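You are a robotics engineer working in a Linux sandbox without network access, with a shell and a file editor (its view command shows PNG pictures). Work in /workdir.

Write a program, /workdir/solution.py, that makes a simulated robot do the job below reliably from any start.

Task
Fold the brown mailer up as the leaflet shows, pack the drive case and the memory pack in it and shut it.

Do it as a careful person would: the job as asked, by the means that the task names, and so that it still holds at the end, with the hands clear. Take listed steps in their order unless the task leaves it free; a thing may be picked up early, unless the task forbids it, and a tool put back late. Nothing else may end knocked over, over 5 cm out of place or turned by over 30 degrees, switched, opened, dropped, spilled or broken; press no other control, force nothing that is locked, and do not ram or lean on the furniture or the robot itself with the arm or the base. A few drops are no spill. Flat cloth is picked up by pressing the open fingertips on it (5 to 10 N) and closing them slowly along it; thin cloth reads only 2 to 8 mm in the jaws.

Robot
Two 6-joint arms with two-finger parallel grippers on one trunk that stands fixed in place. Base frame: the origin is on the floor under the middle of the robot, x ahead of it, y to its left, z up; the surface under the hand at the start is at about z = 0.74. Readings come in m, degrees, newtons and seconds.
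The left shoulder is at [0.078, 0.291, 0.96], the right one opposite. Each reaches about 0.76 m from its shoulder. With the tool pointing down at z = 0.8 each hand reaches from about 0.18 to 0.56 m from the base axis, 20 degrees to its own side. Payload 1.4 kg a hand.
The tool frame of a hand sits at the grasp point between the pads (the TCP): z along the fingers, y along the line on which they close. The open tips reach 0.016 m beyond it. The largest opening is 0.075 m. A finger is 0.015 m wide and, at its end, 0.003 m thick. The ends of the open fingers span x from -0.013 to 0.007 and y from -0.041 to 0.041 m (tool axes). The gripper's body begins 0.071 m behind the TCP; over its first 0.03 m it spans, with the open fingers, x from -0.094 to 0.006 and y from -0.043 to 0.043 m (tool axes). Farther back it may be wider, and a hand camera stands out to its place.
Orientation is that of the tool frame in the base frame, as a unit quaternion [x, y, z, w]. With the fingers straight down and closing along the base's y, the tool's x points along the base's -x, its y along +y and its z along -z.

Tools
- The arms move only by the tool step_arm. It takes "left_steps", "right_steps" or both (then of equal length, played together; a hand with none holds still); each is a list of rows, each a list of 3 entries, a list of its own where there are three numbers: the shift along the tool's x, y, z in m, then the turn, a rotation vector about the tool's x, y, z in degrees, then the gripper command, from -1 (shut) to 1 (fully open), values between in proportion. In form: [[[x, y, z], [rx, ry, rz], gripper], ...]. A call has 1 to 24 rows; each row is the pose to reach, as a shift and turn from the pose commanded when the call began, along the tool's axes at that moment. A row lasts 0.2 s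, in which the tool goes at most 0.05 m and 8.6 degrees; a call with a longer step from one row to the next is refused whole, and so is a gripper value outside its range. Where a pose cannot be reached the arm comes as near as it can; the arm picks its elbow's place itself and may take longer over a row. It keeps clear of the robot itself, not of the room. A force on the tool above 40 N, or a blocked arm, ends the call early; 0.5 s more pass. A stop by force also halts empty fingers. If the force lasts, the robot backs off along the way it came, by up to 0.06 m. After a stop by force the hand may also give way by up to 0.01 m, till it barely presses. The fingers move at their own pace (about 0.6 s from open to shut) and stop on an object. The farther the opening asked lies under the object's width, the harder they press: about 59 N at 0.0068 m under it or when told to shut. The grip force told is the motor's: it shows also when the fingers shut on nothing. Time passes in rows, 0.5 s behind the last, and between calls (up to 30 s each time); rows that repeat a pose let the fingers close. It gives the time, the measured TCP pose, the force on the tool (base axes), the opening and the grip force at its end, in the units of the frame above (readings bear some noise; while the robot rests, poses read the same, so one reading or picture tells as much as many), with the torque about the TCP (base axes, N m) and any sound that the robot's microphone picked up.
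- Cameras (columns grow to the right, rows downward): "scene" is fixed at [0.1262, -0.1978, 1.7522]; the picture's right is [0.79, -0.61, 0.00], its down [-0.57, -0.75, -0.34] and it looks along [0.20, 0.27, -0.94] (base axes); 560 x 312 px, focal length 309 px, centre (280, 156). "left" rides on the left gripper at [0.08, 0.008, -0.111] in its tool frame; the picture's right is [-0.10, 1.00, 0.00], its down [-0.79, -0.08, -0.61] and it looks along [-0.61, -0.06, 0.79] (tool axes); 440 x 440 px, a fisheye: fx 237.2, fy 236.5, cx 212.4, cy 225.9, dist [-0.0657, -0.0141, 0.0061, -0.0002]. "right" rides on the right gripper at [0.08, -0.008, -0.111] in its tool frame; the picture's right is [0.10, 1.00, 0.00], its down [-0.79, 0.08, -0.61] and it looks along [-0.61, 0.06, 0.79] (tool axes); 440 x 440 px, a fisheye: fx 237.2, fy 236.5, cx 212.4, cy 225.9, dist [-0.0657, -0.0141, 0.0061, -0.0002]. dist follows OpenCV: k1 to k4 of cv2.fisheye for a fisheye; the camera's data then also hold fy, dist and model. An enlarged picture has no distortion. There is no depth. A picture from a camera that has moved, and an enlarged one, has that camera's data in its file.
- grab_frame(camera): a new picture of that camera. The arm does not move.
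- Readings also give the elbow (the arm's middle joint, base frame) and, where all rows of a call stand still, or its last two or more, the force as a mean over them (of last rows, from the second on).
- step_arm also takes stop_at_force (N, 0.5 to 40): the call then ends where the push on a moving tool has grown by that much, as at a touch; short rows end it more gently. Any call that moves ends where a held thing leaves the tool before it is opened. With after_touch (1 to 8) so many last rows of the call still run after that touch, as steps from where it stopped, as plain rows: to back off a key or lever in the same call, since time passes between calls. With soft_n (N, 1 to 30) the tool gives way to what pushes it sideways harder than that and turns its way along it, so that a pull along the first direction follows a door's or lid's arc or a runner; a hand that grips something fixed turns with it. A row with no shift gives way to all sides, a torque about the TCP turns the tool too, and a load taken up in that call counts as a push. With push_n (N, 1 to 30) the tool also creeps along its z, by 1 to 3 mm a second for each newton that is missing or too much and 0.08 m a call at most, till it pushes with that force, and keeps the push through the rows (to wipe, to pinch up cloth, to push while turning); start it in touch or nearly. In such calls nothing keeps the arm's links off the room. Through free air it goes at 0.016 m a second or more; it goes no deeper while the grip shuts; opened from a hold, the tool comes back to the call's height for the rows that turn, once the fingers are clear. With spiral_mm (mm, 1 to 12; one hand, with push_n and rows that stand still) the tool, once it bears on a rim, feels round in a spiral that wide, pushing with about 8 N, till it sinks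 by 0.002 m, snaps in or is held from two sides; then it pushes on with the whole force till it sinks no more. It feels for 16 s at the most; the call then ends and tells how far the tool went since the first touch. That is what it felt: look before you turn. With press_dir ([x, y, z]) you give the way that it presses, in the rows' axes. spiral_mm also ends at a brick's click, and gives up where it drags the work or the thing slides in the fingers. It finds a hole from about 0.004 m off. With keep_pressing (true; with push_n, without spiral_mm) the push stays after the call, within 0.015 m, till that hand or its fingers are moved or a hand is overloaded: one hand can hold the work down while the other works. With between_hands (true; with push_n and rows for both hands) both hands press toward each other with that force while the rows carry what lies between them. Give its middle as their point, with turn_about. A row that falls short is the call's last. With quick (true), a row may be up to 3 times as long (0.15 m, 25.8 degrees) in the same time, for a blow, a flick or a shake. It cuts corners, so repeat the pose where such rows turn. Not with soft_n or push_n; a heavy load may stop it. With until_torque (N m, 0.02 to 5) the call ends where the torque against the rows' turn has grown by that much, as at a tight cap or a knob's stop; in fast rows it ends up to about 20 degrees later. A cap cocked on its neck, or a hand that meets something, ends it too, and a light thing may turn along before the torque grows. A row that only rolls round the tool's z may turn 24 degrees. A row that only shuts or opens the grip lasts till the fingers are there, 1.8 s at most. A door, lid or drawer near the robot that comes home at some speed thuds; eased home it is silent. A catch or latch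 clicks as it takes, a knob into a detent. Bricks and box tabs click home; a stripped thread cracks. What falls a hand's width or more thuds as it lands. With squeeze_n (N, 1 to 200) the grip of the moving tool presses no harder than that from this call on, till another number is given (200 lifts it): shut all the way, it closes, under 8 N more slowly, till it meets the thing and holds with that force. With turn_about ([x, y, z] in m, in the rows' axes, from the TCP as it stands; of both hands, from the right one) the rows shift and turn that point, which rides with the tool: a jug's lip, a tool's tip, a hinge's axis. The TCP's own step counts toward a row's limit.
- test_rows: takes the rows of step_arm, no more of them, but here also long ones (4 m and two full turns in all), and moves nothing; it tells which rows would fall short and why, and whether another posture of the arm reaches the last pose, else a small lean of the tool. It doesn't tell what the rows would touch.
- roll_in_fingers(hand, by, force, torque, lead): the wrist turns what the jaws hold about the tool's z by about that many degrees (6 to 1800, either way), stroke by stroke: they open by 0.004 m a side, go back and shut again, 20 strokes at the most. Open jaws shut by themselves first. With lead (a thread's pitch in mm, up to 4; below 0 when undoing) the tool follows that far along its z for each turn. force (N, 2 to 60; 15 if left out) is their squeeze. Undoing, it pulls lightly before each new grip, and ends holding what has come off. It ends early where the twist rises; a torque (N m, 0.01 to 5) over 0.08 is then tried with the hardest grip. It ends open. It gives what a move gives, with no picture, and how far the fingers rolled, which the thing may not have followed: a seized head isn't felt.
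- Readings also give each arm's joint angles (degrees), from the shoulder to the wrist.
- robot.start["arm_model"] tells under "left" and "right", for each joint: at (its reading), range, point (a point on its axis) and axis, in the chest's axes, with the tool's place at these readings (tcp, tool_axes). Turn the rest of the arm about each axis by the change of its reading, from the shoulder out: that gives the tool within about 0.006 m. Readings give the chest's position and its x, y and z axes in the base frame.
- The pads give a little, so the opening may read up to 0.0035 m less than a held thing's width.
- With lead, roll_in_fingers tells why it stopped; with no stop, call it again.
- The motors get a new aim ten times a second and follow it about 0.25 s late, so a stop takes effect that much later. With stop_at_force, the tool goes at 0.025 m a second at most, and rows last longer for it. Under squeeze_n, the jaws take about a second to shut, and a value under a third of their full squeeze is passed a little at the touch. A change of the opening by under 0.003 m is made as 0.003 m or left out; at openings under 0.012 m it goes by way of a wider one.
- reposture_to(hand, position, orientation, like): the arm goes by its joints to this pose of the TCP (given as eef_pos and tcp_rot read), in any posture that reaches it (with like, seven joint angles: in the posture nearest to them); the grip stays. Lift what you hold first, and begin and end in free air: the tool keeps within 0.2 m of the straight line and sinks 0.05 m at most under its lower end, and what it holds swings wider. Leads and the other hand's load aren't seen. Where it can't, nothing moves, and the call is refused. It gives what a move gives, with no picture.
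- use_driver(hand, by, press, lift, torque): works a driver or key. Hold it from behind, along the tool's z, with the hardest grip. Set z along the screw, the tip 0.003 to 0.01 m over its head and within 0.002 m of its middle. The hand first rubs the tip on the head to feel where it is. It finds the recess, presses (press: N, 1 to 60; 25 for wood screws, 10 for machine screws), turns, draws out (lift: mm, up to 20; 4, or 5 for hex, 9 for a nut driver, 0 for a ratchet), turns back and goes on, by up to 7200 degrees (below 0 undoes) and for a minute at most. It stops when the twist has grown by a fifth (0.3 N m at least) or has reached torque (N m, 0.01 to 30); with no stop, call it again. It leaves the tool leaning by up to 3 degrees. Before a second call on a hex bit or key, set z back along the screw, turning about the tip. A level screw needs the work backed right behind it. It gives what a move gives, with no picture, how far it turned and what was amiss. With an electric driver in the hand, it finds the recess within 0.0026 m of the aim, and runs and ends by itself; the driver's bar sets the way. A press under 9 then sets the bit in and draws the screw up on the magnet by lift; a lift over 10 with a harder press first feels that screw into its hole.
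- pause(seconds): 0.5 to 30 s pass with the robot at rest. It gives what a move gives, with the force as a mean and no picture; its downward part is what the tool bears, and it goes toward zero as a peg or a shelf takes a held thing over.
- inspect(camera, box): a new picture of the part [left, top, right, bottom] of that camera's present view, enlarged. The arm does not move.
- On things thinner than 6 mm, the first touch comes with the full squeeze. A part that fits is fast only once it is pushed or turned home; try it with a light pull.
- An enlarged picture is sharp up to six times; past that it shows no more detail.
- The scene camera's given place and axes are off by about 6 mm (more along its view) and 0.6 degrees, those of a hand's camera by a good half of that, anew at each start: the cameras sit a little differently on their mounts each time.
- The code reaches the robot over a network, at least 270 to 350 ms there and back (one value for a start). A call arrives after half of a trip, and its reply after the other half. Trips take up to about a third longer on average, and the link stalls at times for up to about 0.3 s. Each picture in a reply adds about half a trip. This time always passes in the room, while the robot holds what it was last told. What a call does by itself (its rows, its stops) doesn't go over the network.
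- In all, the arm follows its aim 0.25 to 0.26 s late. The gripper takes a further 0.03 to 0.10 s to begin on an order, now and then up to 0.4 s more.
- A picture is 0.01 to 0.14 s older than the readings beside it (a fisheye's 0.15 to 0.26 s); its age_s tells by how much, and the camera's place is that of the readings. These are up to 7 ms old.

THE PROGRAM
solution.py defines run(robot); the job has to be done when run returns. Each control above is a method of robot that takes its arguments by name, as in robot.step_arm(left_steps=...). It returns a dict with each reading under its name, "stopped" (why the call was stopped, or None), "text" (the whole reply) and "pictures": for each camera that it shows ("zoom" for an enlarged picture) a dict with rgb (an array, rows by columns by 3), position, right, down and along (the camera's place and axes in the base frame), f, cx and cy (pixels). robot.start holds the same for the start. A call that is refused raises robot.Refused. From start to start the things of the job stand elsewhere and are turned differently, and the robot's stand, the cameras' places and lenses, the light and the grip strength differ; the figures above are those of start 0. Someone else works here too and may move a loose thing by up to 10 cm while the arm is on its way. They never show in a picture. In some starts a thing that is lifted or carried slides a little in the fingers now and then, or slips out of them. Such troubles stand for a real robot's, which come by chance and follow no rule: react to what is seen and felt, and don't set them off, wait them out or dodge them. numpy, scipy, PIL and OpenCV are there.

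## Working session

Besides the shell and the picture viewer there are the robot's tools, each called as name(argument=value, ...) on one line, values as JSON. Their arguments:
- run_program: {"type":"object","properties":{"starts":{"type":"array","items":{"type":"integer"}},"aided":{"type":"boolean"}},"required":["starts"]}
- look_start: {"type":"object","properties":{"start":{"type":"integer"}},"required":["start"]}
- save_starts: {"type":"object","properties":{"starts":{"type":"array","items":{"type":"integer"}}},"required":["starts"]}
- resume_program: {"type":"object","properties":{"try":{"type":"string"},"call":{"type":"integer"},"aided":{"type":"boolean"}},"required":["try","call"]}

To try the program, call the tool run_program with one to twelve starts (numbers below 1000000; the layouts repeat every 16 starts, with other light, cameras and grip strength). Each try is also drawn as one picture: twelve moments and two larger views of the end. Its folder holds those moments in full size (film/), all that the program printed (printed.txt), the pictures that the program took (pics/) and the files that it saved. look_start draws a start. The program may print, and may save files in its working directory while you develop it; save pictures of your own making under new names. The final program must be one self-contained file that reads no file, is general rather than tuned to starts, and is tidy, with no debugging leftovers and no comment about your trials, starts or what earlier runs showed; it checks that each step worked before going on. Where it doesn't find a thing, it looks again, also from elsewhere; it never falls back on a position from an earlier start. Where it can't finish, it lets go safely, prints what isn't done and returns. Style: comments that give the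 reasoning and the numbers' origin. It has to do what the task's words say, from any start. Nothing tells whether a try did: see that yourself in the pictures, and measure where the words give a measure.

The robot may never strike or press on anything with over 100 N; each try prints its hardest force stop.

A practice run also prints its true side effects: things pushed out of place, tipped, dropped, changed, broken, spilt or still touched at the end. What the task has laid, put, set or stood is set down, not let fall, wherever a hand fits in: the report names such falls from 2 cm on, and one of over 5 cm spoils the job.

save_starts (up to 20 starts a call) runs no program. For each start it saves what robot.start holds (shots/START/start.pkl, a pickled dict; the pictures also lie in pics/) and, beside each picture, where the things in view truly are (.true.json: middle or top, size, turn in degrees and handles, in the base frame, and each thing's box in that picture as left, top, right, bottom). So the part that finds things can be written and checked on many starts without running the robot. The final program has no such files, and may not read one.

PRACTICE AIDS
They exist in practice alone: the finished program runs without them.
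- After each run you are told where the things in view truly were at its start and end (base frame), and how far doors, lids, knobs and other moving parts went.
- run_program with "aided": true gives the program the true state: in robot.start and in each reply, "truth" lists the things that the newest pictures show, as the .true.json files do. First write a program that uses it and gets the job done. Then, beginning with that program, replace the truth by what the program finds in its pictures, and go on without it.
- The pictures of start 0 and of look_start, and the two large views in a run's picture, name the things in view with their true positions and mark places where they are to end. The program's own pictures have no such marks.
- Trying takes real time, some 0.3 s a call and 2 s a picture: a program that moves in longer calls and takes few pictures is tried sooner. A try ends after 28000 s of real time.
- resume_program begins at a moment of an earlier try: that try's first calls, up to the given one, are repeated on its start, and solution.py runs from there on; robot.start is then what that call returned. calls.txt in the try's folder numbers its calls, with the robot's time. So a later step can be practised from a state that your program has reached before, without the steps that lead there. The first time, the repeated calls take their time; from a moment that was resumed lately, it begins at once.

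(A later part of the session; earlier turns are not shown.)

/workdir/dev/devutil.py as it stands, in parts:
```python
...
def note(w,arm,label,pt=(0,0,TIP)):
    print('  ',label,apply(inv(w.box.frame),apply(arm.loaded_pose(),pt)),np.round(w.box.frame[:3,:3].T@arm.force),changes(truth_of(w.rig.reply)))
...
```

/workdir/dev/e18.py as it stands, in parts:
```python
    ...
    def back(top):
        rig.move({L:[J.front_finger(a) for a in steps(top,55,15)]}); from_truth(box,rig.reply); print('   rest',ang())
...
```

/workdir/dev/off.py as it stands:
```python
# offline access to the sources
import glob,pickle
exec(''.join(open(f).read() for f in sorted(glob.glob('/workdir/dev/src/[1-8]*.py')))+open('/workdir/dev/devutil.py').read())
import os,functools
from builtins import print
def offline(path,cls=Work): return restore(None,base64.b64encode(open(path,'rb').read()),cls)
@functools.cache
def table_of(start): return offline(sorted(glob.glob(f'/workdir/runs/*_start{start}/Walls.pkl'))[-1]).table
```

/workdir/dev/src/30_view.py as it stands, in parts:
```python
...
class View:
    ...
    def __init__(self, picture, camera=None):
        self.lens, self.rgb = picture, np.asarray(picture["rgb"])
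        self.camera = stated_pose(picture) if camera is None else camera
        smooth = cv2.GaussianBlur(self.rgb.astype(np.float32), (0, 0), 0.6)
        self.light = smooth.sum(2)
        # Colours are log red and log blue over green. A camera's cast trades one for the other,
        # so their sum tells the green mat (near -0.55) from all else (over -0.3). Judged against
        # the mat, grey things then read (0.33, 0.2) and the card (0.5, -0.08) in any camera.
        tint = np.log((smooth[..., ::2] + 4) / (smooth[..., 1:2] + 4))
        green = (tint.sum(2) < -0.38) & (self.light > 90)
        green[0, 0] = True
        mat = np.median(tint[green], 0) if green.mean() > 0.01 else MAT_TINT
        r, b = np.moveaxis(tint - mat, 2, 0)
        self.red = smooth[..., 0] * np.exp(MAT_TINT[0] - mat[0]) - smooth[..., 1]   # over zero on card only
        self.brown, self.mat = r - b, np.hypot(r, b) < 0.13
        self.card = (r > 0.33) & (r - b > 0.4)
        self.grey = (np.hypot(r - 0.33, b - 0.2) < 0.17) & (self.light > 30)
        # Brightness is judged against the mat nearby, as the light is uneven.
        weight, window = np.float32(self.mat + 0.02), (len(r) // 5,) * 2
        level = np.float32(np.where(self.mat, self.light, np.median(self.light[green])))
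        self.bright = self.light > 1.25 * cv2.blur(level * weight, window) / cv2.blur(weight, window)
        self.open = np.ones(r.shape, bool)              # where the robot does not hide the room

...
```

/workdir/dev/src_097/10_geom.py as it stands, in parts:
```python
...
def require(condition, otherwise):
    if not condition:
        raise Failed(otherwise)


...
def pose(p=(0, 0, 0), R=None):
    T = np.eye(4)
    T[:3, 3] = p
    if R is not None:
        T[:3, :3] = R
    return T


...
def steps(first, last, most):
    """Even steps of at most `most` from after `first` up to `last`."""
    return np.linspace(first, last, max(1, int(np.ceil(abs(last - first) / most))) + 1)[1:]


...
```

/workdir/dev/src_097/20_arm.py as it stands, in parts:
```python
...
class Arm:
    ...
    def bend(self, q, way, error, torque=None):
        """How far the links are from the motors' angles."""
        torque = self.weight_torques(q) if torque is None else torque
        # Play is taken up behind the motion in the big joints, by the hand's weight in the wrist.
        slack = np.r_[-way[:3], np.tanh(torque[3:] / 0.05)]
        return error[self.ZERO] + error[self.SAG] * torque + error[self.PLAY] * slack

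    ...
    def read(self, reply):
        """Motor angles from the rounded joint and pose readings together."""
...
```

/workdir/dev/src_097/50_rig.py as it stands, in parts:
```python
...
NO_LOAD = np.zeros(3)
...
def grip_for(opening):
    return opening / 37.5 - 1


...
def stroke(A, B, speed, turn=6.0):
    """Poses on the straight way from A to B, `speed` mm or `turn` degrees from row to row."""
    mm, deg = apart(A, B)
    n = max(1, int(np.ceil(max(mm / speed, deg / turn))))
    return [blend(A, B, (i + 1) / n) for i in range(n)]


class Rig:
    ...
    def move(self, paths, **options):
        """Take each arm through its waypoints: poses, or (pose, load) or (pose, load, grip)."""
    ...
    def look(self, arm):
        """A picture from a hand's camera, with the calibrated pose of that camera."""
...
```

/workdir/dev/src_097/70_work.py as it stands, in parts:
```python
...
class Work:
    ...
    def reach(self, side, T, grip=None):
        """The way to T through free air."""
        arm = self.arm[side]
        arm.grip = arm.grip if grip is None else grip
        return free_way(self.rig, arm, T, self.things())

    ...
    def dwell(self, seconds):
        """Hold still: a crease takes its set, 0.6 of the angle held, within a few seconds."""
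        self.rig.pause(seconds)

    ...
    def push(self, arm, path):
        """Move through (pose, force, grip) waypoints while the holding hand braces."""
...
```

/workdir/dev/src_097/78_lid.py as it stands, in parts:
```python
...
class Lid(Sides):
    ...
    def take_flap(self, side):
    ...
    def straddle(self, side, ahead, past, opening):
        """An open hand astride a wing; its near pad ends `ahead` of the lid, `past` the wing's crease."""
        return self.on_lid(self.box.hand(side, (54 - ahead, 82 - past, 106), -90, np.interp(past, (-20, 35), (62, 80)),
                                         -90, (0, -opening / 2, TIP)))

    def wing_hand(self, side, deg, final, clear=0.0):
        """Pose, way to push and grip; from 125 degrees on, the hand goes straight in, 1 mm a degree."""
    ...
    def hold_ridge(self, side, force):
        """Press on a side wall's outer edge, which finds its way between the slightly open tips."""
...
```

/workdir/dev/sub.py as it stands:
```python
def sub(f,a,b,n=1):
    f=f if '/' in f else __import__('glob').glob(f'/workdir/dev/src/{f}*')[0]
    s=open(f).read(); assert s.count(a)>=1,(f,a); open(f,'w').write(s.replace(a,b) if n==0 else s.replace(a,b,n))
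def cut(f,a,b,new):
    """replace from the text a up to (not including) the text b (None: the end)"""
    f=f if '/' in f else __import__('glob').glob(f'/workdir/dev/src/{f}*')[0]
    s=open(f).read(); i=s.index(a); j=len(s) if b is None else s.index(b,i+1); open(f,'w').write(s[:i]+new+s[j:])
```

```bash
cd /workdir && sed -i 's/(tint.sum(2) < -0.38)/(tint.sum(2) < -0.36)/; s/from all else (over -0.3)/from all else (over -0.25)/' dev/src/30_view.py && cat dev/src/78_lid.py; grep -h "fold_wing+" runs/097_*/out.txt | sed 's/.*\(wing[LR]:[0-9]*([-+0-9]*)\).*/\1/' | tr '\n' ' '
```

```text
# ------------------------------------------------------------------ the lid

class Lid(Sides):
    """Leaflet, steps 6 and 7.

    The lid has no catch: it stays shut because the flap springs against the front wall. So the
    flap is never folded by more than it takes to get it in, and the wings just to a right angle.
    """
    UPRIGHT = Mailer((0, 0, 0)).panel_poses({"back": 90}, np.eye(4))["lid"]
    HELD = 45       # the folded flap's angle while a hand holds the mailer by it: clear of the wings
    # The way in, with the fingertips astride lid and flap: their angles, the opening, the hand's
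    # roll, and the force downward and toward the lid that the two creases then take.
    ROOF = np.array([(16, 52, 64, 0, 0, 0), (19, 68, 64, -4, 1.4, 0), (23, 90, 62, -8, 2.5, 0.8),
                     (25, 108, 58, -10, 3.2, 1.5), (27, 117, 51, -10, 3.5, 1.3), (34, 117, 48.5, 0, 3.2, 0),
                     (45, 117, 47, 13, 3, 0), (56, 117, 47, 20, 3, 0), (66, 115, 48, 26, 2.5, 0)])

    def on_lid(self, T):
        """Carry a pose given for the upright lid along to where the lid leans."""
        return self.box.panel_poses()["lid"] @ inv(self.box.frame @ self.UPRIGHT) @ T

    def pinch_lid(self, side):
        """Take the upright lid by one wing, with the fingertips reaching past the wing's crease."""
        T = self.on_lid(self.box.hand(side, (54, 66, 108), -90, 77, -90))
        before = shifted(T, self.way(side, (0, 85, 20)))
        self.rig.move({self.arm[side]: self.reach(side, before, grip_for(44)) + stroke(before, T, 15)
                       + [(T, NO_LOAD, SHUT)] * 6})
        self.pinched(side, "the lid")

    def bend(self, arm, at, first, last, force, most, lead=20):
        """Push a panel round its crease; at(angle) gives the pose, the way to push and the grip.

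        The arm is as soft as the card, so the command stays just ahead of the angle that the
        hand has truly reached, and the force grows as long as the hand trails.
        """
        reached = aim = first
        for _ in range(int(abs(last - first) / lead) + 12):
            goal = min(last, max(aim, reached + lead))
            self.push(arm, [(T, force * way, grip) for T, way, grip in map(at, steps(aim, goal, 8))])
            aim = goal
            tips, way = [apply(at(a)[0], TIP * Z) for a in (aim, aim - 10)], at(aim - 5)[1]
            lag = (tips[0] - apply(arm.loaded_pose(), TIP * Z)) @ way
            reached = aim - 10 * lag / ((tips[0] - tips[1]) @ way)
            if (aim == last and reached > last - 4) or (force >= most and (aim == last or aim - reached > lead)):
                break
            force = np.clip(force + min(0.25 * lag, 1.2), 1, most)
        note(self, arm, f'bent {aim:.0f} {reached:.0f} F{force:.1f}')  # dbg

    def steer(self, arm, legs, most=3):
        """Go through lists of (pose, force, grip); between them, add the force that was missing."""
        extra = np.zeros(3)
        for leg in legs:
            self.rig.move({arm: [(T, force + extra, grip) for T, force, grip in leg]})
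            lag = apply(arm.goal, TIP * Z) - apply(arm.loaded_pose(), TIP * Z)
            extra = np.clip(extra + 0.2 * lag, -most, most)
            note(self, arm, f'{lag}')  # dbg

    def flap_hand(self, side, lid, flap):
        """A hand on the faces of the flap; the right one leans more, so that both fit there."""
        upright = Mailer(self.box.place).panel_poses({"back": 90})["flap"]
        T = self.box.hand(side, (54, 25, 182), -90, 50 - 5 * side, -90)
        return self.box.panel_poses({"lid": lid, "flap": flap})["flap"] @ inv(upright) @ T

    def pinch_flap(self, side, flap, lid=0, opening=50):
        T = self.flap_hand(side, lid, flap)
        before = T @ pose(-70 * Z)
        self.rig.move({self.arm[side]: self.reach(side, before, grip_for(opening)) + [before] + stroke(before, T, 15)
                       + [(T, NO_LOAD, SHUT)] * 6})
        self.pinched(side, "the flap")

    def square_up(self):
        """The lid takes all the reach that the arms have, so the mailer must stand right on the bench."""
        mm, deg = apart(self.box.frame, on_table(*BENCH))
        if mm > 12 or deg > 3:
            over, T = (self.side_hand(1, 106, z, 32, 0) for z in (88, 34))      # stays above the items
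            self.rig.move({self.rig.left: self.reach(1, over, grip_for(32)) + [over] + stroke(over, T, 10)
                           + [(T, NO_LOAD, SHUT)] * 5})
            self.hold(1)
            self.carry(BENCH)
            self.let_go(1, 60)
            self.stand_by(1)
            self.look()

    def fold_flap(self, top=110):
        """One hand holds the lid and the other rolls the flap over.

        The wrist rolls by about 85 degrees at most, so for the rest both hands tip the lid back.
        """
        rig, left, right = self.rig, self.rig.left, self.rig.right
        if self.again:
            self.review("lid", "flap")
        self.square_up()
        self.go(-1, self.box.hand(-1, (0, 200, 150), -60, 40, -90))
        self.pinch_lid(1)
        self.look({"lid": 0})
        self.hold(1)
        now, upright = min(self.box.fold["flap"], self.HELD), left.goal
        self.pinch_flap(-1, now)

        def roll(angles):
            tips = [self.tipped(55 * X, 0, -np.interp(a, (60, top), (0, 27))) for a in angles]
            rig.move({left: [(T @ upright, -2 * Z) for T in tips],
                      right: [T @ self.flap_hand(-1, 0, a) for T, a in zip(tips, angles)]})

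        roll([*steps(now, 60, 7), *steps(60, top, 4)])
        self.dwell(4)
        note(self, right, 'dwelt'); note(self, left, truth_of(rig.reply).get('brown mailer', {}).get('tilt'))  # dbg
        roll(steps(top, self.HELD, 4))
        self.box.fold["flap"] = self.HELD
        self.pinched(-1, "the flap")
        self.hand_over(-1)

    def hand_over(self, side):
        """This hand, which has the flap, holds the mailer from now on."""
        if self.holder:
            self.let_go(-side, 90)
        self.look({"lid": 0, "flap": self.HELD})
        self.hold(side)
        self.press(side, 7)

    def take_flap(self, side):
        arm = self.arm[side]
        if self.holder is arm:
            return
        if self.holder:
            self.pinch_flap(side, self.HELD)
        else:       # left to itself, the folded flap rests at 50 to 70 degrees
            self.box.fold["flap"] = 60
            self.review("lid")
            self.pinch_flap(side, 55, self.box.fold["lid"], 72)
            self.rig.move({arm: stroke(arm.goal, self.flap_hand(side, 0, self.HELD), 4, 3)})
        self.hand_over(side)

    def straddle(self, side, ahead, past, opening):
        """An open hand astride a wing; its near pad ends `ahead` of the lid, `past` the wing's crease."""
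        return self.on_lid(self.box.hand(side, (54 - ahead, 82 - past, 106), -90, np.interp(past, (-20, 35), (62, 80)),
                                         -90, (0, -opening / 2, TIP)))

    def wing_hand(self, side, deg, final, clear=0.0):
        """Pose, way to push and grip; from 125 degrees on, the hand goes straight in, 1 mm a degree."""
        arc = min(deg, 125)
        (out, ahead), (back, behind) = polar(41, arc), polar(1, arc - 90)
        off = clear + np.interp(deg, (0, 90, 125), (6, 3, 1.4))
        past, ahead = deg - arc - out - off * back, ahead + off * behind
        ahead = np.interp(deg, (125, 150), (ahead, final - 1.4))
        opening = np.interp(deg, (100, 125, 150), (56, 42, final))
        T = self.straddle(side, ahead, past, opening)
        way = self.straddle(side, ahead - behind * (deg < 125), past + back, opening) - T
        return T, unit(way[:3, 3]), grip_for(opening)

    def fold_wing(self, side):
        """Fold a wing till it and the lid fit between jaws 29 mm apart; it springs back to 90 degrees.

        At 85 it would catch on the side's ridge, at 94 it would be in the flap's way.
        """
        arm, wing, final = self.arm[side], ("wing", side), 29
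        self.take_flap(-side)
        first, _, grip = self.wing_hand(side, 0, final, 16)
        before = first @ pose(-25 * Z)
        self.rig.move({arm: self.reach(side, before, grip) + stroke(before, first, 15)
                       + [first, self.wing_hand(side, 0, final, 6)[0]]})
        self.bend(arm, lambda a: self.wing_hand(side, a, final), 0, 150, 3, 8)
        self.push(arm, [(arm.goal, NO_LOAD, arm.grip)] * 2)
        self.dwell(6)
        note(self, arm, f'dwelt {arm.opening}')  # dbg
        self.push(arm, [(self.straddle(side, *row), NO_LOAD, grip_for(row[2])) for row in (
            (final, 48, final + 2), (40, 48, 46), (52, 48, 60), *((63, past, 75) for past in steps(56, -50, 10)))])
        self.look({"lid": 0, "flap": self.HELD, wing: 90})
        require(self.box.fold[wing] > 70, "a wing did not stay folded")

    def hold_ridge(self, side, force):
        """Press on a side wall's outer edge, which finds its way between the slightly open tips."""
        rig, arm = self.rig, self.arm[side]
        T = self.box.hand(side, (20, 95, 58.5), 0, 45, -90, (0, 4, TIP))
        before = T @ pose(-30 * Z)
        rig.move({arm: self.reach(side, before, grip_for(8)) + stroke(before, T @ pose(-10 * Z), 7)})
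        rig.settle(arm)
        rig.move({arm: stroke(arm.goal, T, 4) + [(T, self.way(side, (0, -1.5, -f))) for f in steps(0, force, 3)]})

    def lean_lid(self):
        """Draw the lid forward by the flap, so that it stays leaning, and let go."""
        left = self.rig.left

        def lean(a, force):
            P = self.box.panel_poses({"lid": a})["lid"]
            along = min(7, force / np.tan(max(a, 1) * DEG))     # with this the load is downward only
            return self.flap_hand(1, a, np.interp(a, (20, 38), (46, 35))), force * P[:3, 2] - along * P[:3, 0], SHUT

        stops = (0, 12, 22, 30, 38, 38)
        self.steer(left, [[lean(a, min(2.4, 0.5 + a / 6)) for a in steps(p, q, 3)] for p, q in zip(stops, stops[1:])])
        self.dwell(6)
        T = lean(22, 0)[0]
        self.rig.move({left: [lean(a, (a - 22) / 8) for a in steps(38, 22, 3)]
                       + [(T, NO_LOAD, grip_for(g)) for g in (12, 24, 36, 36)] + stroke(T, T @ pose(-55 * Z), 15)})

    def raise_lid(self):
        """After a miss the lid rests too low for the flap to swing in: the lower pad lifts it by the flap."""
        rig, left = self.rig, self.rig.left

        def under(lid, force=0.0):
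            end = apply(self.box.panel_poses({"lid": lid, "flap": self.HELD}, np.eye(4))["flap"], (274, 30, 0))
            roll = min(lid + self.HELD, 55)     # the wrist goes no farther
            R = rot(-Y, roll)
            return self.box.hand(1, end - 36 * R[:, 2], -90, 45, -90, (0, -25, TIP), roll), self.way(1, force * R[:, 0])

        first, last = under(66)[0], under(34)[0]
        before = shifted(first, self.way(1, (-25, 70, 20)))
        rig.move({left: self.reach(1, before, grip_for(50)) + stroke(before, first, 10)
                  + [under(a, 0.8 * (a < 50)) for a in steps(66, 4, 3)]})
        self.dwell(5)
        note(self, left, 'raised')  # dbg
        rig.move({left: [under(a) for a in steps(4, 34, 4)] + stroke(last, last @ pose(-55 * Z), 15)})

    def roof_row(self, k, above=0.0):
        """The waypoint at row k of ROOF; the near fingertip is 42 mm down the flap."""
        lid, flap, opening, roll, down, back = (np.interp(k, range(len(self.ROOF)), c) for c in self.ROOF.T)
        at = apply(self.box.panel_poses({"lid": lid, "flap": flap})["flap"], (219.5 + 42, 15, 0))
        R = self.box.hand(1, 0 * Z, -90, 36, -90, roll=roll)[:3, :3]
        return pose(at + above * Z - R @ (0, -opening / 2, TIP), R), self.way(1, (back, 0, -down)), grip_for(opening)

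    def tuck_flap(self):
        """Bring the lid down with the flap bent under it, till the flap is well inside the front wall."""
        rig, left = self.rig, self.rig.left
        first = self.roof_row(0, 30)
        rig.move({left: self.reach(1, first[0], first[2]) + [first] + [self.roof_row(0, h) for h in steps(30, 0, 7)]})
        self.steer(left, [[self.roof_row(k) for k in steps(row, row + 1, 0.25)] for row in range(len(self.ROOF) - 1)])
        while left.loaded_pose()[2, 3] > left.goal[2, 3] + 0.5 and left.load[2] > -11:
            rig.move({left: [(left.goal, left.load - 0.8 * Z)]})
            note(self, left, 'on')  # dbg

    def lid_hand(self, deg, opening=68, roll=-7):
        """The left hand's far pad on the lid: its pose, the way to push and the grip."""
        lid = self.box.panel_poses({"lid": deg})["lid"]
        R = self.box.hand(1, 0 * Z, -90, 36, -90, roll=roll)[:3, :3]
        return pose(apply(lid, (181.5, 18, 0)) - R @ (0, opening / 2, TIP), R), lid[:3, 2], grip_for(opening)

    def release_flap(self):
        """Take the near finger off the flap while the far one keeps the lid down."""
        rig, left = self.rig, self.rig.left
        rows = [self.lid_hand(70 - roll / 10, 48, roll) for roll in steps(26, 0, 6)]
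        rows += [self.lid_hand(71, g, (48 - g) / 3) for g in steps(48, 68, 4)]
        force = -5.2 * Z        # under 4 N the lid rises so far that the flap may come out again
        for i in range(0, len(rows), 2):  # dbg
            rig.move({left: [(T, force, grip) for T, _, grip in rows[i:i + 2]]}); note(self, left, f'roll {force[2]:.1f}')  # dbg
        rows = rows[-1:]  # dbg
        rig.move({left: [(T, force, grip) for T, _, grip in rows]})
        self.box.fold["lid"] = 71

    def press_lid(self):
        rig, left = self.rig, self.rig.left
        self.bend(left, self.lid_hand, self.box.fold["lid"], 92, -left.load[2], 10, 10)
        rig.move({left: [(left.goal, -8 * Z)]})
        self.dwell(8)
        note(self, left, 'dwelt')  # dbg
        rig.move({left: [(left.goal, -3 * Z), left.goal] + stroke(left.goal, shifted(left.goal, 70 * Z), 8)})
        self.box.fold.update(lid=90, flap=90)

    def shut(self):
        box = self.box
        if self.again:
            self.look({"lid": 0.7 * box.fold["lid"], "flap": 70})
            box.fold["flap"] = max(box.fold["flap"], 55)
        if box.fold["lid"] < 14:
            self.take_flap(1)
            self.holder = None
        self.hold_ridge(-1, 18)
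        if box.fold["lid"] < 14 or 32 < box.fold["lid"] < 63:
            (self.lean_lid if box.fold["lid"] < 14 else self.raise_lid)()
            box.fold.update(lid=20, flap=54)
        self.review("lid")
        require(box.fold["lid"] > 14, "the lid did not stay leaning")
        if box.fold["lid"] < 63:
            self.tuck_flap()
            self.look({"lid": 69, "flap": 115})
            require(box.fold["lid"] > 62 and box.fold["lid"] + box.fold["flap"] > 167, "the flap did not go in")
            self.release_flap()
        else:       # a free lid springs back to 55 degrees or less, so the flap is in already
            T, _, grip = self.lid_hand(box.fold["lid"])
            self.come_down(1, T, 3, grip)
        self.press_lid()
        self.rise(-1, 40)
        self.stand_by(1)
        self.go(-1, box.hand(-1, (50, 190, 110), -110, 25, -110), OPEN)     # from here the lid's edge shows
        self.dwell(5)
        self.review("lid", "flap")
        require(box.fold["lid"] > 84, "the lid does not stay shut")


wingL:91(+1) wingR:92(+3) wingL:90(+1) wingR:92(+3) wingL:91(+2) wingR:89(+1) wingL:91(+1) wingR:84(-5) wingL:90(-0) wingR:83(-2) wingL:93(+3) wingR:90(+1) wingL:95(+6) wingR:93(+4) wingL:88(+1) wingR:92(+2) wingL:90(+1) wingR:89(-0) wingL:92(+3) wingR:88(+2) wingL:93(+3) wingR:89(+2) 
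```

```bash
cd /workdir && cat dev/src/70_work.py dev/src/80_run.py
```

```text
# ------------------------------------------------------------------ what all steps share

BENCH = (420, 0, 0)     # where the mailer is worked on once its walls stand: in both arms' reach


class Work:
    """The robot at the mailer. Figures are for the left side (1) and mirrored for the right (-1)."""

    def __init__(self, rig):
        self.rig, self.arm = rig, {1: rig.left, -1: rig.right}
        self.box = self.table = None
        self.items = [Item("memory pack", (84, 44, 17), white=True, squeeze=16, turn=0, lean=30, roll=0),
                      Item("drive case", (104, 38, 16), white=False, squeeze=20, turn=90, lean=8, roll=14)]
        self.holder = self.in_hand = None       # the arm that holds the mailer, and the mailer in its frame
        self.again = 0                          # how often the present step has failed

    def way(self, side, v):
        """A direction given in the mailer's frame, in the base frame."""
        return self.box.frame[:3, :3] @ np.multiply(v, (1, side, 1))

    def things(self, but=None):
        """Points on all that the hands must keep off."""
        return np.concatenate([self.box.points(), self.table.points] + [
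            item.points() for item in self.items if item.place is not None and item is not but])

    def reach(self, side, T, grip=None):
        """The way to T through free air."""
        arm = self.arm[side]
        arm.grip = arm.grip if grip is None else grip
        return free_way(self.rig, arm, T, self.things())

    def go(self, side, T, grip=None):
        """Take an empty hand to T; that also lifts any limit on its squeeze."""
        self.rig.move({self.arm[side]: self.reach(side, T, grip) + [T]}, squeeze_n=200)

    def stand_by(self, side):
        """Go beside the mailer, out of the other hand's way and with the camera on the work."""
        self.go(side, Mailer(BENCH).hand(side, (0, 230, 110), -60, 20, -90))
        if self.arm[side].adrift:
            self.rig.find_command(self.arm[side])

    def rise(self, side, by):
        arm = self.arm[side]
        self.rig.move({arm: [(arm.goal, arm.load / 2), arm.goal] + stroke(arm.goal, shifted(arm.goal, by * Z), 20)})

    def back_off(self):
        """Let go of everything and stand by. A hand that is held up tries the next way out."""
        self.rig.carrying = self.holder = None
        for side, arm in self.arm.items():
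            T, grip = arm.goal, grip_for(min(arm.opening + 16, 75))
            with suppress(Failed):
                self.rig.move({arm: [(T, arm.load / 2), T] + [(T, NO_LOAD, grip)] * 3})
            for out in (-50 * T[:3, 2], 50 * Z):
                with suppress(Failed):
                    self.rig.move({arm: stroke(arm.goal, shifted(arm.goal, out), 12)})
                    break
        for side in self.arm:
            with suppress(Failed):
                self.stand_by(side)

    def come_down(self, side, T, force, grip):
        """Bring the fingertips down to T from above and press there."""
        over = shifted(T, 30 * Z)
        self.rig.move({self.arm[side]: self.reach(side, over, grip) + [over] + stroke(over, T, 7)
                       + [(T, -f * Z) for f in steps(0, force, 6)]})

    def hold_floor(self, side, spot, heading, lean, toward, force):
        """Hold flat card down. Each millimetre of error in height adds a newton, so the reading has the last word."""
        self.come_down(side, self.box.hand(side, (*spot, THICK), heading, lean, toward), force, SHUT)
        excess = self.arm[side].force[2] - force
        if abs(excess) > 2.5:
            self.press(side, force - np.clip(excess, -5, 12))

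    def press(self, side, force):
        arm = self.arm[side]
        self.rig.move({arm: [(arm.goal, (arm.load[2] - force) / 2 * Z), (arm.goal, -force * Z)]})

    def dwell(self, seconds):
        """Hold still: a crease takes its set, 0.6 of the angle held, within a few seconds."""
        self.rig.pause(seconds)

    def look(self, expected=None):
        """Measure where the mailer is, and the folds named in `expected`, which gives their likely angles."""
        rig, box = self.rig, self.box
        self.track()
        box.fold.update(expected or {})
        views = [] if rig.scene_fix is None else [rig.overview(box.points())]
        fit_mailer(box, views + [rig.look(arm) for arm in rig.arms], list(expected or {}), self.table)
        if self.holder:
            self.in_hand = inv(self.holder.loaded_pose()) @ box.frame

    def review(self, *names):
        """Measure folds that should be as they last were."""
        self.look({name: self.box.fold[name] for name in names})

    def pinched(self, side, what):
        """Check that the shut hand has one thickness of card in it."""
        require(0.8 < self.arm[side].opening < 5, f"the fingers missed {what}")

    def hold(self, side):
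        """From now on the mailer goes with this hand, which is shut on it."""
        arm = self.arm[side]
        arm.goal = arm.loaded_pose()
        self.holder, self.in_hand = arm, inv(arm.goal) @ self.box.frame

    def track(self):
        """Take the mailer's place from the hand that holds it."""
        if self.holder:
            T = self.holder.loaded_pose()
            yaw, grip = place_of(T @ self.in_hand)[2], inv(self.in_hand)[:3, 3]
            self.box.place = np.r_[(T[:3, 3] - rot(Z, yaw) @ grip)[:2], yaw]

    def carry(self, place):
        """Slide the held mailer to `place`."""
        self.rig.move({self.holder: [F @ inv(self.in_hand)
                                     for F in stroke(self.box.frame, on_table(*place), 10, 3)]})
        self.track()

    def let_go(self, side, by):
        """Take the load off, or the hand would jump; then open and draw back along the fingers."""
        arm = self.arm[side]
        self.rig.move({arm: [(arm.goal, arm.load / 2), arm.goal] + [(arm.goal, NO_LOAD, grip_for(24))] * 3
                       + stroke(arm.goal, arm.goal @ pose(-by * Z), 15)})
        if self.holder is arm:
            self.holder = None

    def tipped(self, corner, sideways, forward):
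        """The motion that tips the lying mailer up about a corner: left side and lid go up."""
        M, R = self.box.frame, rot(-Y, forward) @ rot(X, sideways)
        return M @ pose(corner - R @ corner, R) @ inv(M)

    def against(self, T, force):
        """The holding hand's waypoint that takes up a force of the other hand's tips at T."""
        arm, level = self.holder, force * (1, 1, 0)
        lever = (apply(T, TIP * Z) - apply(arm.goal, TIP * Z)) / 1000
        return arm.goal, np.r_[arm.load[2] * Z - 0.7 * level, -0.7 * cross(lever, level) * Z]

    def push(self, arm, path):
        """Move through (pose, force, grip) waypoints while the holding hand braces."""
        paths = {arm: path}
        if self.holder:
            paths[self.holder] = [self.against(T, force) for T, force, _ in path]
        self.rig.move(paths)
        self.track()


# ------------------------------------------------------------------ the job

class Job(Walls, Packing, Lid):
    def make_room(self):
        self.clear_away(self.drag_frames(self.flat_place()))

    def agenda(self):
        """What is to be done, in the leaflet's order: (words, method, arguments)."""
        return [("making room round the mailer", self.make_room),
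                ("creasing the front and back wall", self.crease),
                ("standing the front wall up", self.stand_front),
                ("standing the back wall up", self.stand_back),
                ("folding the left ears in", self.fold_ears, 1),
                ("closing the left side", self.close_side, 1),
                ("folding the right ears in", self.fold_ears, -1),
                ("closing the right side", self.close_side, -1),
                ("pressing the sides home", self.press_home),
                ("packing the memory pack", self.pack_memory),
                ("packing the drive case", self.pack_drive),
                ("folding the flap", self.fold_flap),
                ("folding the left wing", self.fold_wing, 1),
                ("folding the right wing", self.fold_wing, -1),
                ("shutting the lid", self.shut)]

    def succeeds(self, words, step, *arguments):
        """Run a step. After a failure the hands let go, and it begins anew with a look at how things are."""
        keep(self, step.__name__ + ''.join('LR'[a < 0] for a in arguments))  # dbg
        for self.again in range(4):
            try:
                step(*arguments)
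                return True
            except (Failed, self.rig.robot.Refused) as why:
                print(f"Trouble in {words}: {why}.")
                trouble()  # dbg
                self.back_off()
        return False

    def do(self, agenda):
        for i, step in enumerate(agenda):
            if not self.succeeds(*step):
                print("Not done: " + ", ".join(words for words, *_ in agenda[i:]) + ".")
                return
        print("The mailer is folded, packed and shut.")


def run(robot):
    job = Job(Rig(robot))
    try:
        job.box, job.table = survey(job.rig)
    except Failed as why:
        print(f"Nothing is done: {why}.")
        return
    job.do(job.agenda())
```

```bash
cd /workdir && python3 - <<'EOF'
exec(open('dev/sub.py').read())
cut('78','    def fold_wing(self, side):','    def hold_ridge(','''    def squeeze_wing(self, side, final):
        """Fold a wing till it and the lid fit between jaws `final` mm apart, and let it spring back."""
        arm = self.arm[side]
        first, _, grip = self.wing_hand(side, 0, final, 16)
        before = first @ pose(-25 * Z)
        self.rig.move({arm: self.reach(side, before, grip) + stroke(before, first, 15)
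                       + [first, self.wing_hand(side, 0, final, 6)[0]]})
        self.bend(arm, lambda a: self.wing_hand(side, a, final), 0, 150, 3, 8)
        self.push(arm, [(arm.goal, NO_LOAD, arm.grip)] * 2)
        self.dwell(6)
        note(self, arm, f'dwelt {arm.opening}')  # dbg
        self.push(arm, [(self.straddle(side, *row), NO_LOAD, grip_for(row[2])) for row in (
            (final, 48, final + 2), (40, 48, 46), (52, 48, 60), *((63, past, 75) for past in steps(56, -50, 10)))])

    def fold_wing(self, side):
        """A wing has to rest near 90 degrees: at 85 it catches on the side's ridge, at 94 on the flap."""
        wing = "wing", side
        self.take_flap(-side)
        for final in (29, 27.5):
            self.squeeze_wing(side, final)
            self.look({"lid": 0, "flap": self.HELD, wing: 90})
            if self.box.fold[wing] > 85.5:
                break
        require(self.box.fold[wing] > 70, "a wing did not stay folded")

''')
EOF
head -40 runs/097_start137/out.txt | cut -c1-200; cat dev/src/77_pack.py
```

```text
l 244 l 233 l 285 l 308 l 284 l 198 l 292 r 260 r 287 r 286 r 261 r 305 r 173 r 258 calibration [330.2 -98.1 -39.3] [0.8 0.9 1.  0.7 0.9 0.7] 2.7
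confirm [-1.1 -0.1 -0. ] 348
scene 250 [-11.7  -0.4   0.3   0.1  -0.5   0.5]
confirm [-0.2  0.2 -0.1] 357
scene 231 [-12.    1.1  -0.2   0.   -0.5   0.5]
G [-10.8   0.3  -0.2]
--- make_room t=75 call 42
search memory pack [ 316.9 -464.6  -14.5] 0.74
search drive case [414.9 232.2  14.5] 0.77
shift memory pack [ 316.9 -464.6  -14.5] [ 320. -464.   70.]
over memory pack [ 317.9 -467.   -17. ] 0.8 [ 1.7 -0.3  0.2]
   memory pack 43.0 [ 224.3 -294.1    1.6] [-0. -0.  3.] 
   down [ 225.  -289.5    2.1] [-0. -1.  7.] 
shift drive case [414.9 232.2  14.5] [308. 292. -10.]
over drive case [415.2 232.9  14. ] 0.78 [-0.9 -0.2  0.2]
   drive case 37.6 [-145.5  309.3    0.2] [-0. -1.  1.] 
stopped: stopped in row 6 (left hand): the held thing left the tool; the commanded pose is now the measured one
Trouble in making room round the mailer: stopped in row 6 (left hand): the held thing left the tool; the commanded pose is now the measured one.
  TROUBLE at ['make_room', 'clear_away', 'shift', 'lay_on_table', 'move'] call 69
adrift left [ 0.   0.1  0.3 -0.3  0.1  0.1] [ 0.2  0.8 -0.5  0.4  0.4  0.2]
adrift right [ 0.   0.1  0.2  0.   0.1 -0.3] [ 0.4  1.1 -0.7  0.6  0.7  0.5]
search memory pack [ 686.2 -366.7  -31.5] 0.42
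search memory pack [362.  261.    1.5] 0.48
search memory pack [ 318.6 -461.9   70.3] 0.79
search drive case [ 139.5 -319.   -89.5] 0.41
search drive case [372.  258.5   2.5] 0.77
shift drive case [372.  258.5   2.5] [308. 292. -10.]
over drive case [462.2 285.5   2.9] 0.66 [-5.  -1.4  0.1]
over drive case [466.8 286.9   3.2] 0.76 [-0.5  0.   0.4]
   drive case 37.6 [-139.9  382.9   -0.3] [-1. -1.  0.] 
   down [-267.8  284.6    0.2] [-1. -1.  2.] 
--- crease t=186 call 102
L1 Job.slide+6 [326.6 -12.7 -35.4] err [-1.1 -0.   0.1]  q 0.95 | 
L2 Job.slide+6 [333.3  -2.2 -34.8] err [-1.6 -0.5  0.2]  q 0.95 | 
L3 Job.crease+9 [333.6   0.4 -34.9] err [-1.2  2.1  0.1]  q 0.94 | 
   top [  1.  198.4  46.6] [1. 6. 4.] topL=20 innerL=30
L4 Job.crease+14 [333.8  -0.4 -34.8] err [-0.6  1.5  0.2] innerL:15(+4) q 0.89 | topL=6 innerL=12
L5 Job.crease+20 [337.5   3.3 -33.5] err [ 1.5 -0.2 -0. ] floor:11(+2) innerL:11(-1) q 0.82 | back=2
   80 [  7.3 -46.7 283.1] [ 2. -0. -1.] front=72 back=9 lid=7 outerL=2
L6 Job.crease+24 [342.2   4.8 -31.5] err [-0.3 -0.5 -0.4] floor:13(+0) front:29(-2) q 0.81 | front=30 back=0 lid=1
# ------------------------------------------------------------------ the things to pack

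class Packing(Work):
    """Finds the two items, moves them out of the way of the folding, and lays them in the mailer."""

    def search(self, item):
        """Find the item anywhere on the table; if the scene camera does not show it, the hands look round."""
        rig, table = self.rig, self.table
        allowed = (table.inside > 10) & (table.leaflet > 10) & ~table.plan.cover(BLANK[:1], self.box.frame)
        for side, y in ((0, 0), (1, 300), (-1, 300), (1, 60), (-1, 60)):
            if side:
                self.go(side, hand((340, side * y, 920), -15 * side), OPEN)
            view = rig.look(self.arm[side]) if side else rig.overview()
            place, score = item.find(view, table.plan, allowed)
            print('search', item.name, place, round(score, 2))  # dbg
            if score > 0.55:
                item.place = place
                return
            if side:
                self.stand_by(side)
        raise Failed(f"the {item.name} was not found")

    def grasp(self, item, place, leans):
        """The best way to take the item when it lies at `place`: (side, hand in the item's frame)."""
        things, options = self.things(item), []
        trees = cKDTree(things), cKDTree(things[things[:, 2] > TABLE + 8])      # flat card may be touched
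        side = 1 if place[1] > 0 else -1
        arm = self.arm[side]
        for lean in leans:
            for turn in (0, 180):
                grasp = pose(R=rot(Z, turn)) @ hand(Z, 0, lean)
                T = on_table(*place) @ grasp
                room, to_tall = (tree.query(hand_points(T, item.size[1] + 16))[0].min() for tree in trees)
                lifts = (arm.angles_for(shifted(T, z * Z), arm.home) for z in (0, 30, 60))
                # Near the arm's own foot the robot keeps 16 mm farther off its stand.
                if to_tall > 6 and all(miss < 0.3 and gap_to_stand(arm.chain(q)[0]) > 24 for q, miss in lifts):
                    options.append((min(room, 20) - abs(wrap(place[2] + turn + 15 * side)) / 10, side, grasp))
            if options:
                return max(options, key=lambda option: option[0])[1:]

    def pick(self, item, leans):
        """Take the item across its middle, after a last look from right above it."""
        rig = self.rig
        for _ in range(6):
            found = self.grasp(item, item.place, leans)
            require(found, f"no hand gets at the {item.name}")
            side, grasp = found
            arm, was = self.arm[side], item.place
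            self.go(side, shifted(on_table(*was) @ grasp, 55 * Z), OPEN)
            view = rig.look(arm)
            place, score = item.find(view, Plan(was[:2], (170, 170), 2.0))
            dump_item(self, item, view, 'over')  # dbg
            print('over', item.name, place, round(score, 2), item_error(self, item, place))  # dbg
            if score < 0.55:
                self.stand_by(side)
                self.search(item)
                continue
            item.place = np.r_[place[:2], was[2] + wrap(place[2] - was[2], 180)]
            if np.abs(item.place - was).max() < 10:
                break
        T = on_table(*item.place) @ grasp
        near, low = shifted(T, 25 * Z), shifted(T, 8 * Z)
        rig.move({arm: stroke(arm.goal, near, 12) + stroke(near, low, 7)})
        rig.settle(arm)
        rig.move({arm: stroke(low, T, 4)})
        for _ in range(4):      # a light grip shuts slowly
            before = arm.opening
            rig.move({arm: [(T, NO_LOAD, SHUT)] * 5}, squeeze_n=item.squeeze)
            if before - arm.opening < 0.5:
                break
        note(self, arm, f'{item.name} {arm.opening}')  # dbg
        rig.carrying, item.in_hand = (side, item, T), apply(inv(T), item.points())
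        self.holds(side, item)
        rig.move({arm: stroke(T, shifted(T, 18 * Z), 9)})
        return side, grasp

    def holds(self, side, item):
        require(abs(self.arm[side].opening - item.size[1]) < 4, f"the {item.name} is not in the fingers")

    def way_with(self, side, item, T):
        """The way to T through free air with the item in hand."""
        self.holds(side, item)
        return free_way(self.rig, self.arm[side], T, self.things(item), item.in_hand, 12)

    def lay_on_table(self, side, item, T):
        self.rig.move({self.arm[side]: self.way_with(side, item, shifted(T, 15 * Z))})
        self.set_down(side, item, T)
        self.stand_by(side)

    def back_off(self):
        """An item that is still in the fingers goes back to where it was taken from."""
        if self.rig.carrying:
            with suppress(Failed):
                self.lay_on_table(*self.rig.carrying)
        super().back_off()

    def set_down(self, side, item, T, clear=42):
        """Lower the item till it bears on what is under it, let go and rise clear of it."""
        rig, arm = self.rig, self.arm[side]
        self.holds(side, item)
        rig.move({arm: stroke(arm.goal, T, 5) + [(T, -1.5 * Z)] * 2})
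        note(self, arm, 'down')  # dbg
        rig.carrying, loose = None, grip_for(item.size[1] + 7)
        rig.move({arm: [(T, NO_LOAD, loose)] * 4 + stroke(T, shifted(T, clear * Z), 8)})

    def shift(self, item, taken):
        """Put the item on the nearest free spot of the table outside the cells `taken`."""
        table, plan = self.table, self.table.plan
        for other in self.items:
            if other is not item and other.packed is None:
                taken = taken | plan.cover([other.outline], on_table(*other.place))
        room = np.minimum(np.minimum(plan.distance(taken), table.leaflet - 30) - item.size[0] / 2, table.inside - 35)
        cost = np.linalg.norm(plan.xy - item.place[:2], axis=2) + 25 * np.maximum(15 - room, 0)
        cost[plan.xy[..., 1] * item.place[1] < 0] = np.inf
        spots = plan.xy[::3, ::3].reshape(-1, 2)[cost[::3, ::3].argsort(None)[:40]]
        places = (np.r_[xy, -turn * np.sign(xy[1])] for xy in spots for turn in (10, 70))
        place = next((p for p in places if all(self.grasp(item, p, [lean]) for lean in (5, item.lean))), None)
        require(place is not None, f"there is no room to put the {item.name} aside")
        print('shift', item.name, item.place, place)  # dbg
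        side, grasp = self.pick(item, (item.lean, 15, 30, 0))
        if grasp[0, 0] > 0:     # taken the other way round
            place[2] += 180
        self.lay_on_table(side, item, on_table(*place) @ grasp)
        item.place = place

    def clear_away(self, frames):
        """Move the items off where the blank, on its way through `frames`, and low hands will come."""
        plan = self.table.plan
        taken = plan.cover([rectangle(180, 330, -260, -100), rectangle(-60, 45, 200, 290)], frames[-1])
        taken |= plan.cover([rectangle(-90, 80, -225, 225), rectangle(-40, 55, -290, 290)], on_table(*BENCH))
        for F in frames:
            taken |= plan.cover(BLANK, F)
        for item in self.items:
            self.search(item)
        for item in self.items:
            if (self.table.at(plan.distance(taken), item.points()).min() < 12
                    or not self.grasp(item, item.place, [item.lean])):
                self.shift(item, taken)

    def in_box(self, item, side, *spot, turn=0.0):
        """The hand that has the item at a spot of the mailer; it leans away from the lid."""
        R = rot(-Y, item.roll) @ rot(Z, turn - item.turn * side)
        return self.box.frame @ pose(spot, R) @ hand(Z, 0, item.lean)

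    def lies_inside(self, item, side, level=THICK):
        """Look into the mailer from above, and note where in it the item lies, if it does."""
        box = self.box
        self.go(side, box.hand(side, (-30, -35, 100), -90, 15, -90), OPEN)
        self.look()
        plan, view = Plan(box.place[:2], (130, 160), 2.0), self.rig.look(self.arm[side])
        # Only turns count at which it fits between front and back wall; so the pack cannot pass for the case.
        turns = [box.place[2] + a for a in range(0, 180, 3) if np.abs(polar(1, a)) @ item.size[:2] < 103]
        place, score = item.find(view, plan, plan.cover([rectangle(-45, 45, -70, 70)], box.frame), level, turns)
        dump_item(self, item, view, 'inside'); in_box(self)  # dbg
        print('inside', place_of(inv(box.frame) @ on_table(*place)), round(score, 2), item_error(self, item, place))  # dbg
        if score > 0.42:        # walls and fingers hide a part of it
            item.place, item.packed = None, place_of(inv(box.frame) @ on_table(*place))
        self.stand_by(side)
        return item.packed is not None

    def fell_inside(self, item, level=THICK):
        """After a failure the item may be in the mailer all the same; if not, it is sought on the table."""
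        if self.again and not self.lies_inside(item, 1 if self.again % 2 else -1, level):
            self.search(item)
        return item.packed is not None

    def put(self, item, u, v, z):
        """Carry the item to the mailer's side, over the wall and down to (u, v, z) in it."""
        rig = self.rig
        if not self.grasp(item, item.place, [item.lean]):       # it was moved, or has slipped, close to something
            self.shift(item, self.table.plan.cover([rectangle(-90, 80, -190, 190)], self.box.frame))
        side, _ = self.pick(item, [item.lean])
        arm = self.arm[side]

        def through(path, *legs):
            for *spot, speed in legs:
                path += stroke(path[-1], self.in_box(item, side, *spot), speed)
            rig.move({arm: path})

        through(self.way_with(side, item, self.in_box(item, side, -20, 200 * side, 18)),
                (-20, 195 * side, 95, 24), (u - 10, 0.6 * v, 95, 24))
        self.holds(side, item)
        self.look()
        for legs in (((u - 5, 0.6 * v, 95, 12), (u, 0.6 * v, 74, 10)), ((u, 0.6 * v, 40, 10),), ((u, v, z, 6),)):
            through([arm.goal], *legs)
            rig.settle(arm)
        note(self, arm, 'over')  # dbg
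        return side

    def pack_memory(self):
        """The memory pack goes crosswise to the end of the mailer that is nearer to it."""
        rig, box, item = self.rig, self.box, self.items[0]
        if self.fell_inside(item):
            return
        end = 1 if item.place[1] > 0 else -1
        side = self.put(item, 3, 28 * end, 28)
        self.set_down(side, item, self.in_box(item, side, 3, 28 * end, THICK))

        # The open fingers have no room nearer to the wall, so they shut and push the pack on to 53 mm.
        # They are turned by the 6 degrees that their taper would otherwise turn the pack.
        def finger(v, z):
            return box.hand(end, (3, v, z), 6, 35, 6)

        arm, high = self.arm[side], finger(-7, 45)
        rig.move({arm: stroke(arm.goal, high, 12) + [(high, NO_LOAD, SHUT)] * 8})
        require(arm.opening < 5, "the fingers did not shut")
        rig.move({arm: stroke(high, finger(-7, 10), 8) + stroke(finger(-7, 10), finger(27, 10), 5)})
        rig.settle(arm)
        rig.move({arm: [finger(15, 10)] + stroke(finger(15, 10), shifted(finger(15, 90), self.way(1, -20 * X)), 20)})
        require(self.lies_inside(item, side), "the memory pack is not seen in the mailer")

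    def pack_drive(self):
        """The drive case goes down lengthwise along the other end wall, clear of the pack.

        On the floor it is slid up to the pack, which leaves a wing 6 mm of room at either end.
        If the pack has not got to its end, the case is laid on top of it.
        """
        rig, (pack, item) = self.rig, self.items
        end = -1 if pack.packed[1] > 0 else 1
        beside = abs(pack.packed[1]) - np.abs(polar(0.5, pack.packed[2])) @ pack.size[1::-1] > 18
        floor = THICK if beside else THICK + pack.size[2]
        if self.fell_inside(item, floor):
            return
        v, level = 22 * end if beside else np.clip(pack.packed[1], -26, 26), floor + item.size[1] / 2 * item.roll * DEG
        side = self.put(item, 11, 30 * end if beside else v, 28 if beside else 36)
        arm = self.arm[side]
        if beside:
            rig.move({arm: [self.in_box(item, side, 11, 33 * end, z) for z in (28, *steps(28, level + 2, 5))]})
            note(self, arm, 'low')  # dbg
            require(arm.tip()[2] < TABLE + level + 9, "the drive case does not go down beside the pack")
        self.set_down(side, item, self.in_box(item, side, 11, v, level), 24)
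        rig.move({arm: stroke(arm.goal, arm.goal @ pose(-70 * Z), 20)})
        require(self.lies_inside(item, side, floor), "the drive case is not seen in the mailer")
```

```bash
cd /workdir && export OMP_NUM_THREADS=1 && cat dev/build.sh dev/x0.py && dev/build.sh dev/x0.py && python3 -m pyflakes solution.py 2>&1 | head; timeout 500 python3 dev/dry.py 1 2>&1 | tail -5
```

```text
#!/bin/bash
# build.sh experiment.py [state.pkl]
cd /workdir
cat dev/src/[1-8]*.py dev/devutil.py > solution.py
if [ -n "$2" ]; then echo "STATE='$(base64 -w0 $2)'" >> solution.py; fi
cat $1 >> solution.py
python3 -m py_compile solution.py
USE_TRUTH=False
python3.13: No module named pyflakes
1 380 dri->[524. 340. -10.] {'squeeze_wing/r/miss': -1}
```

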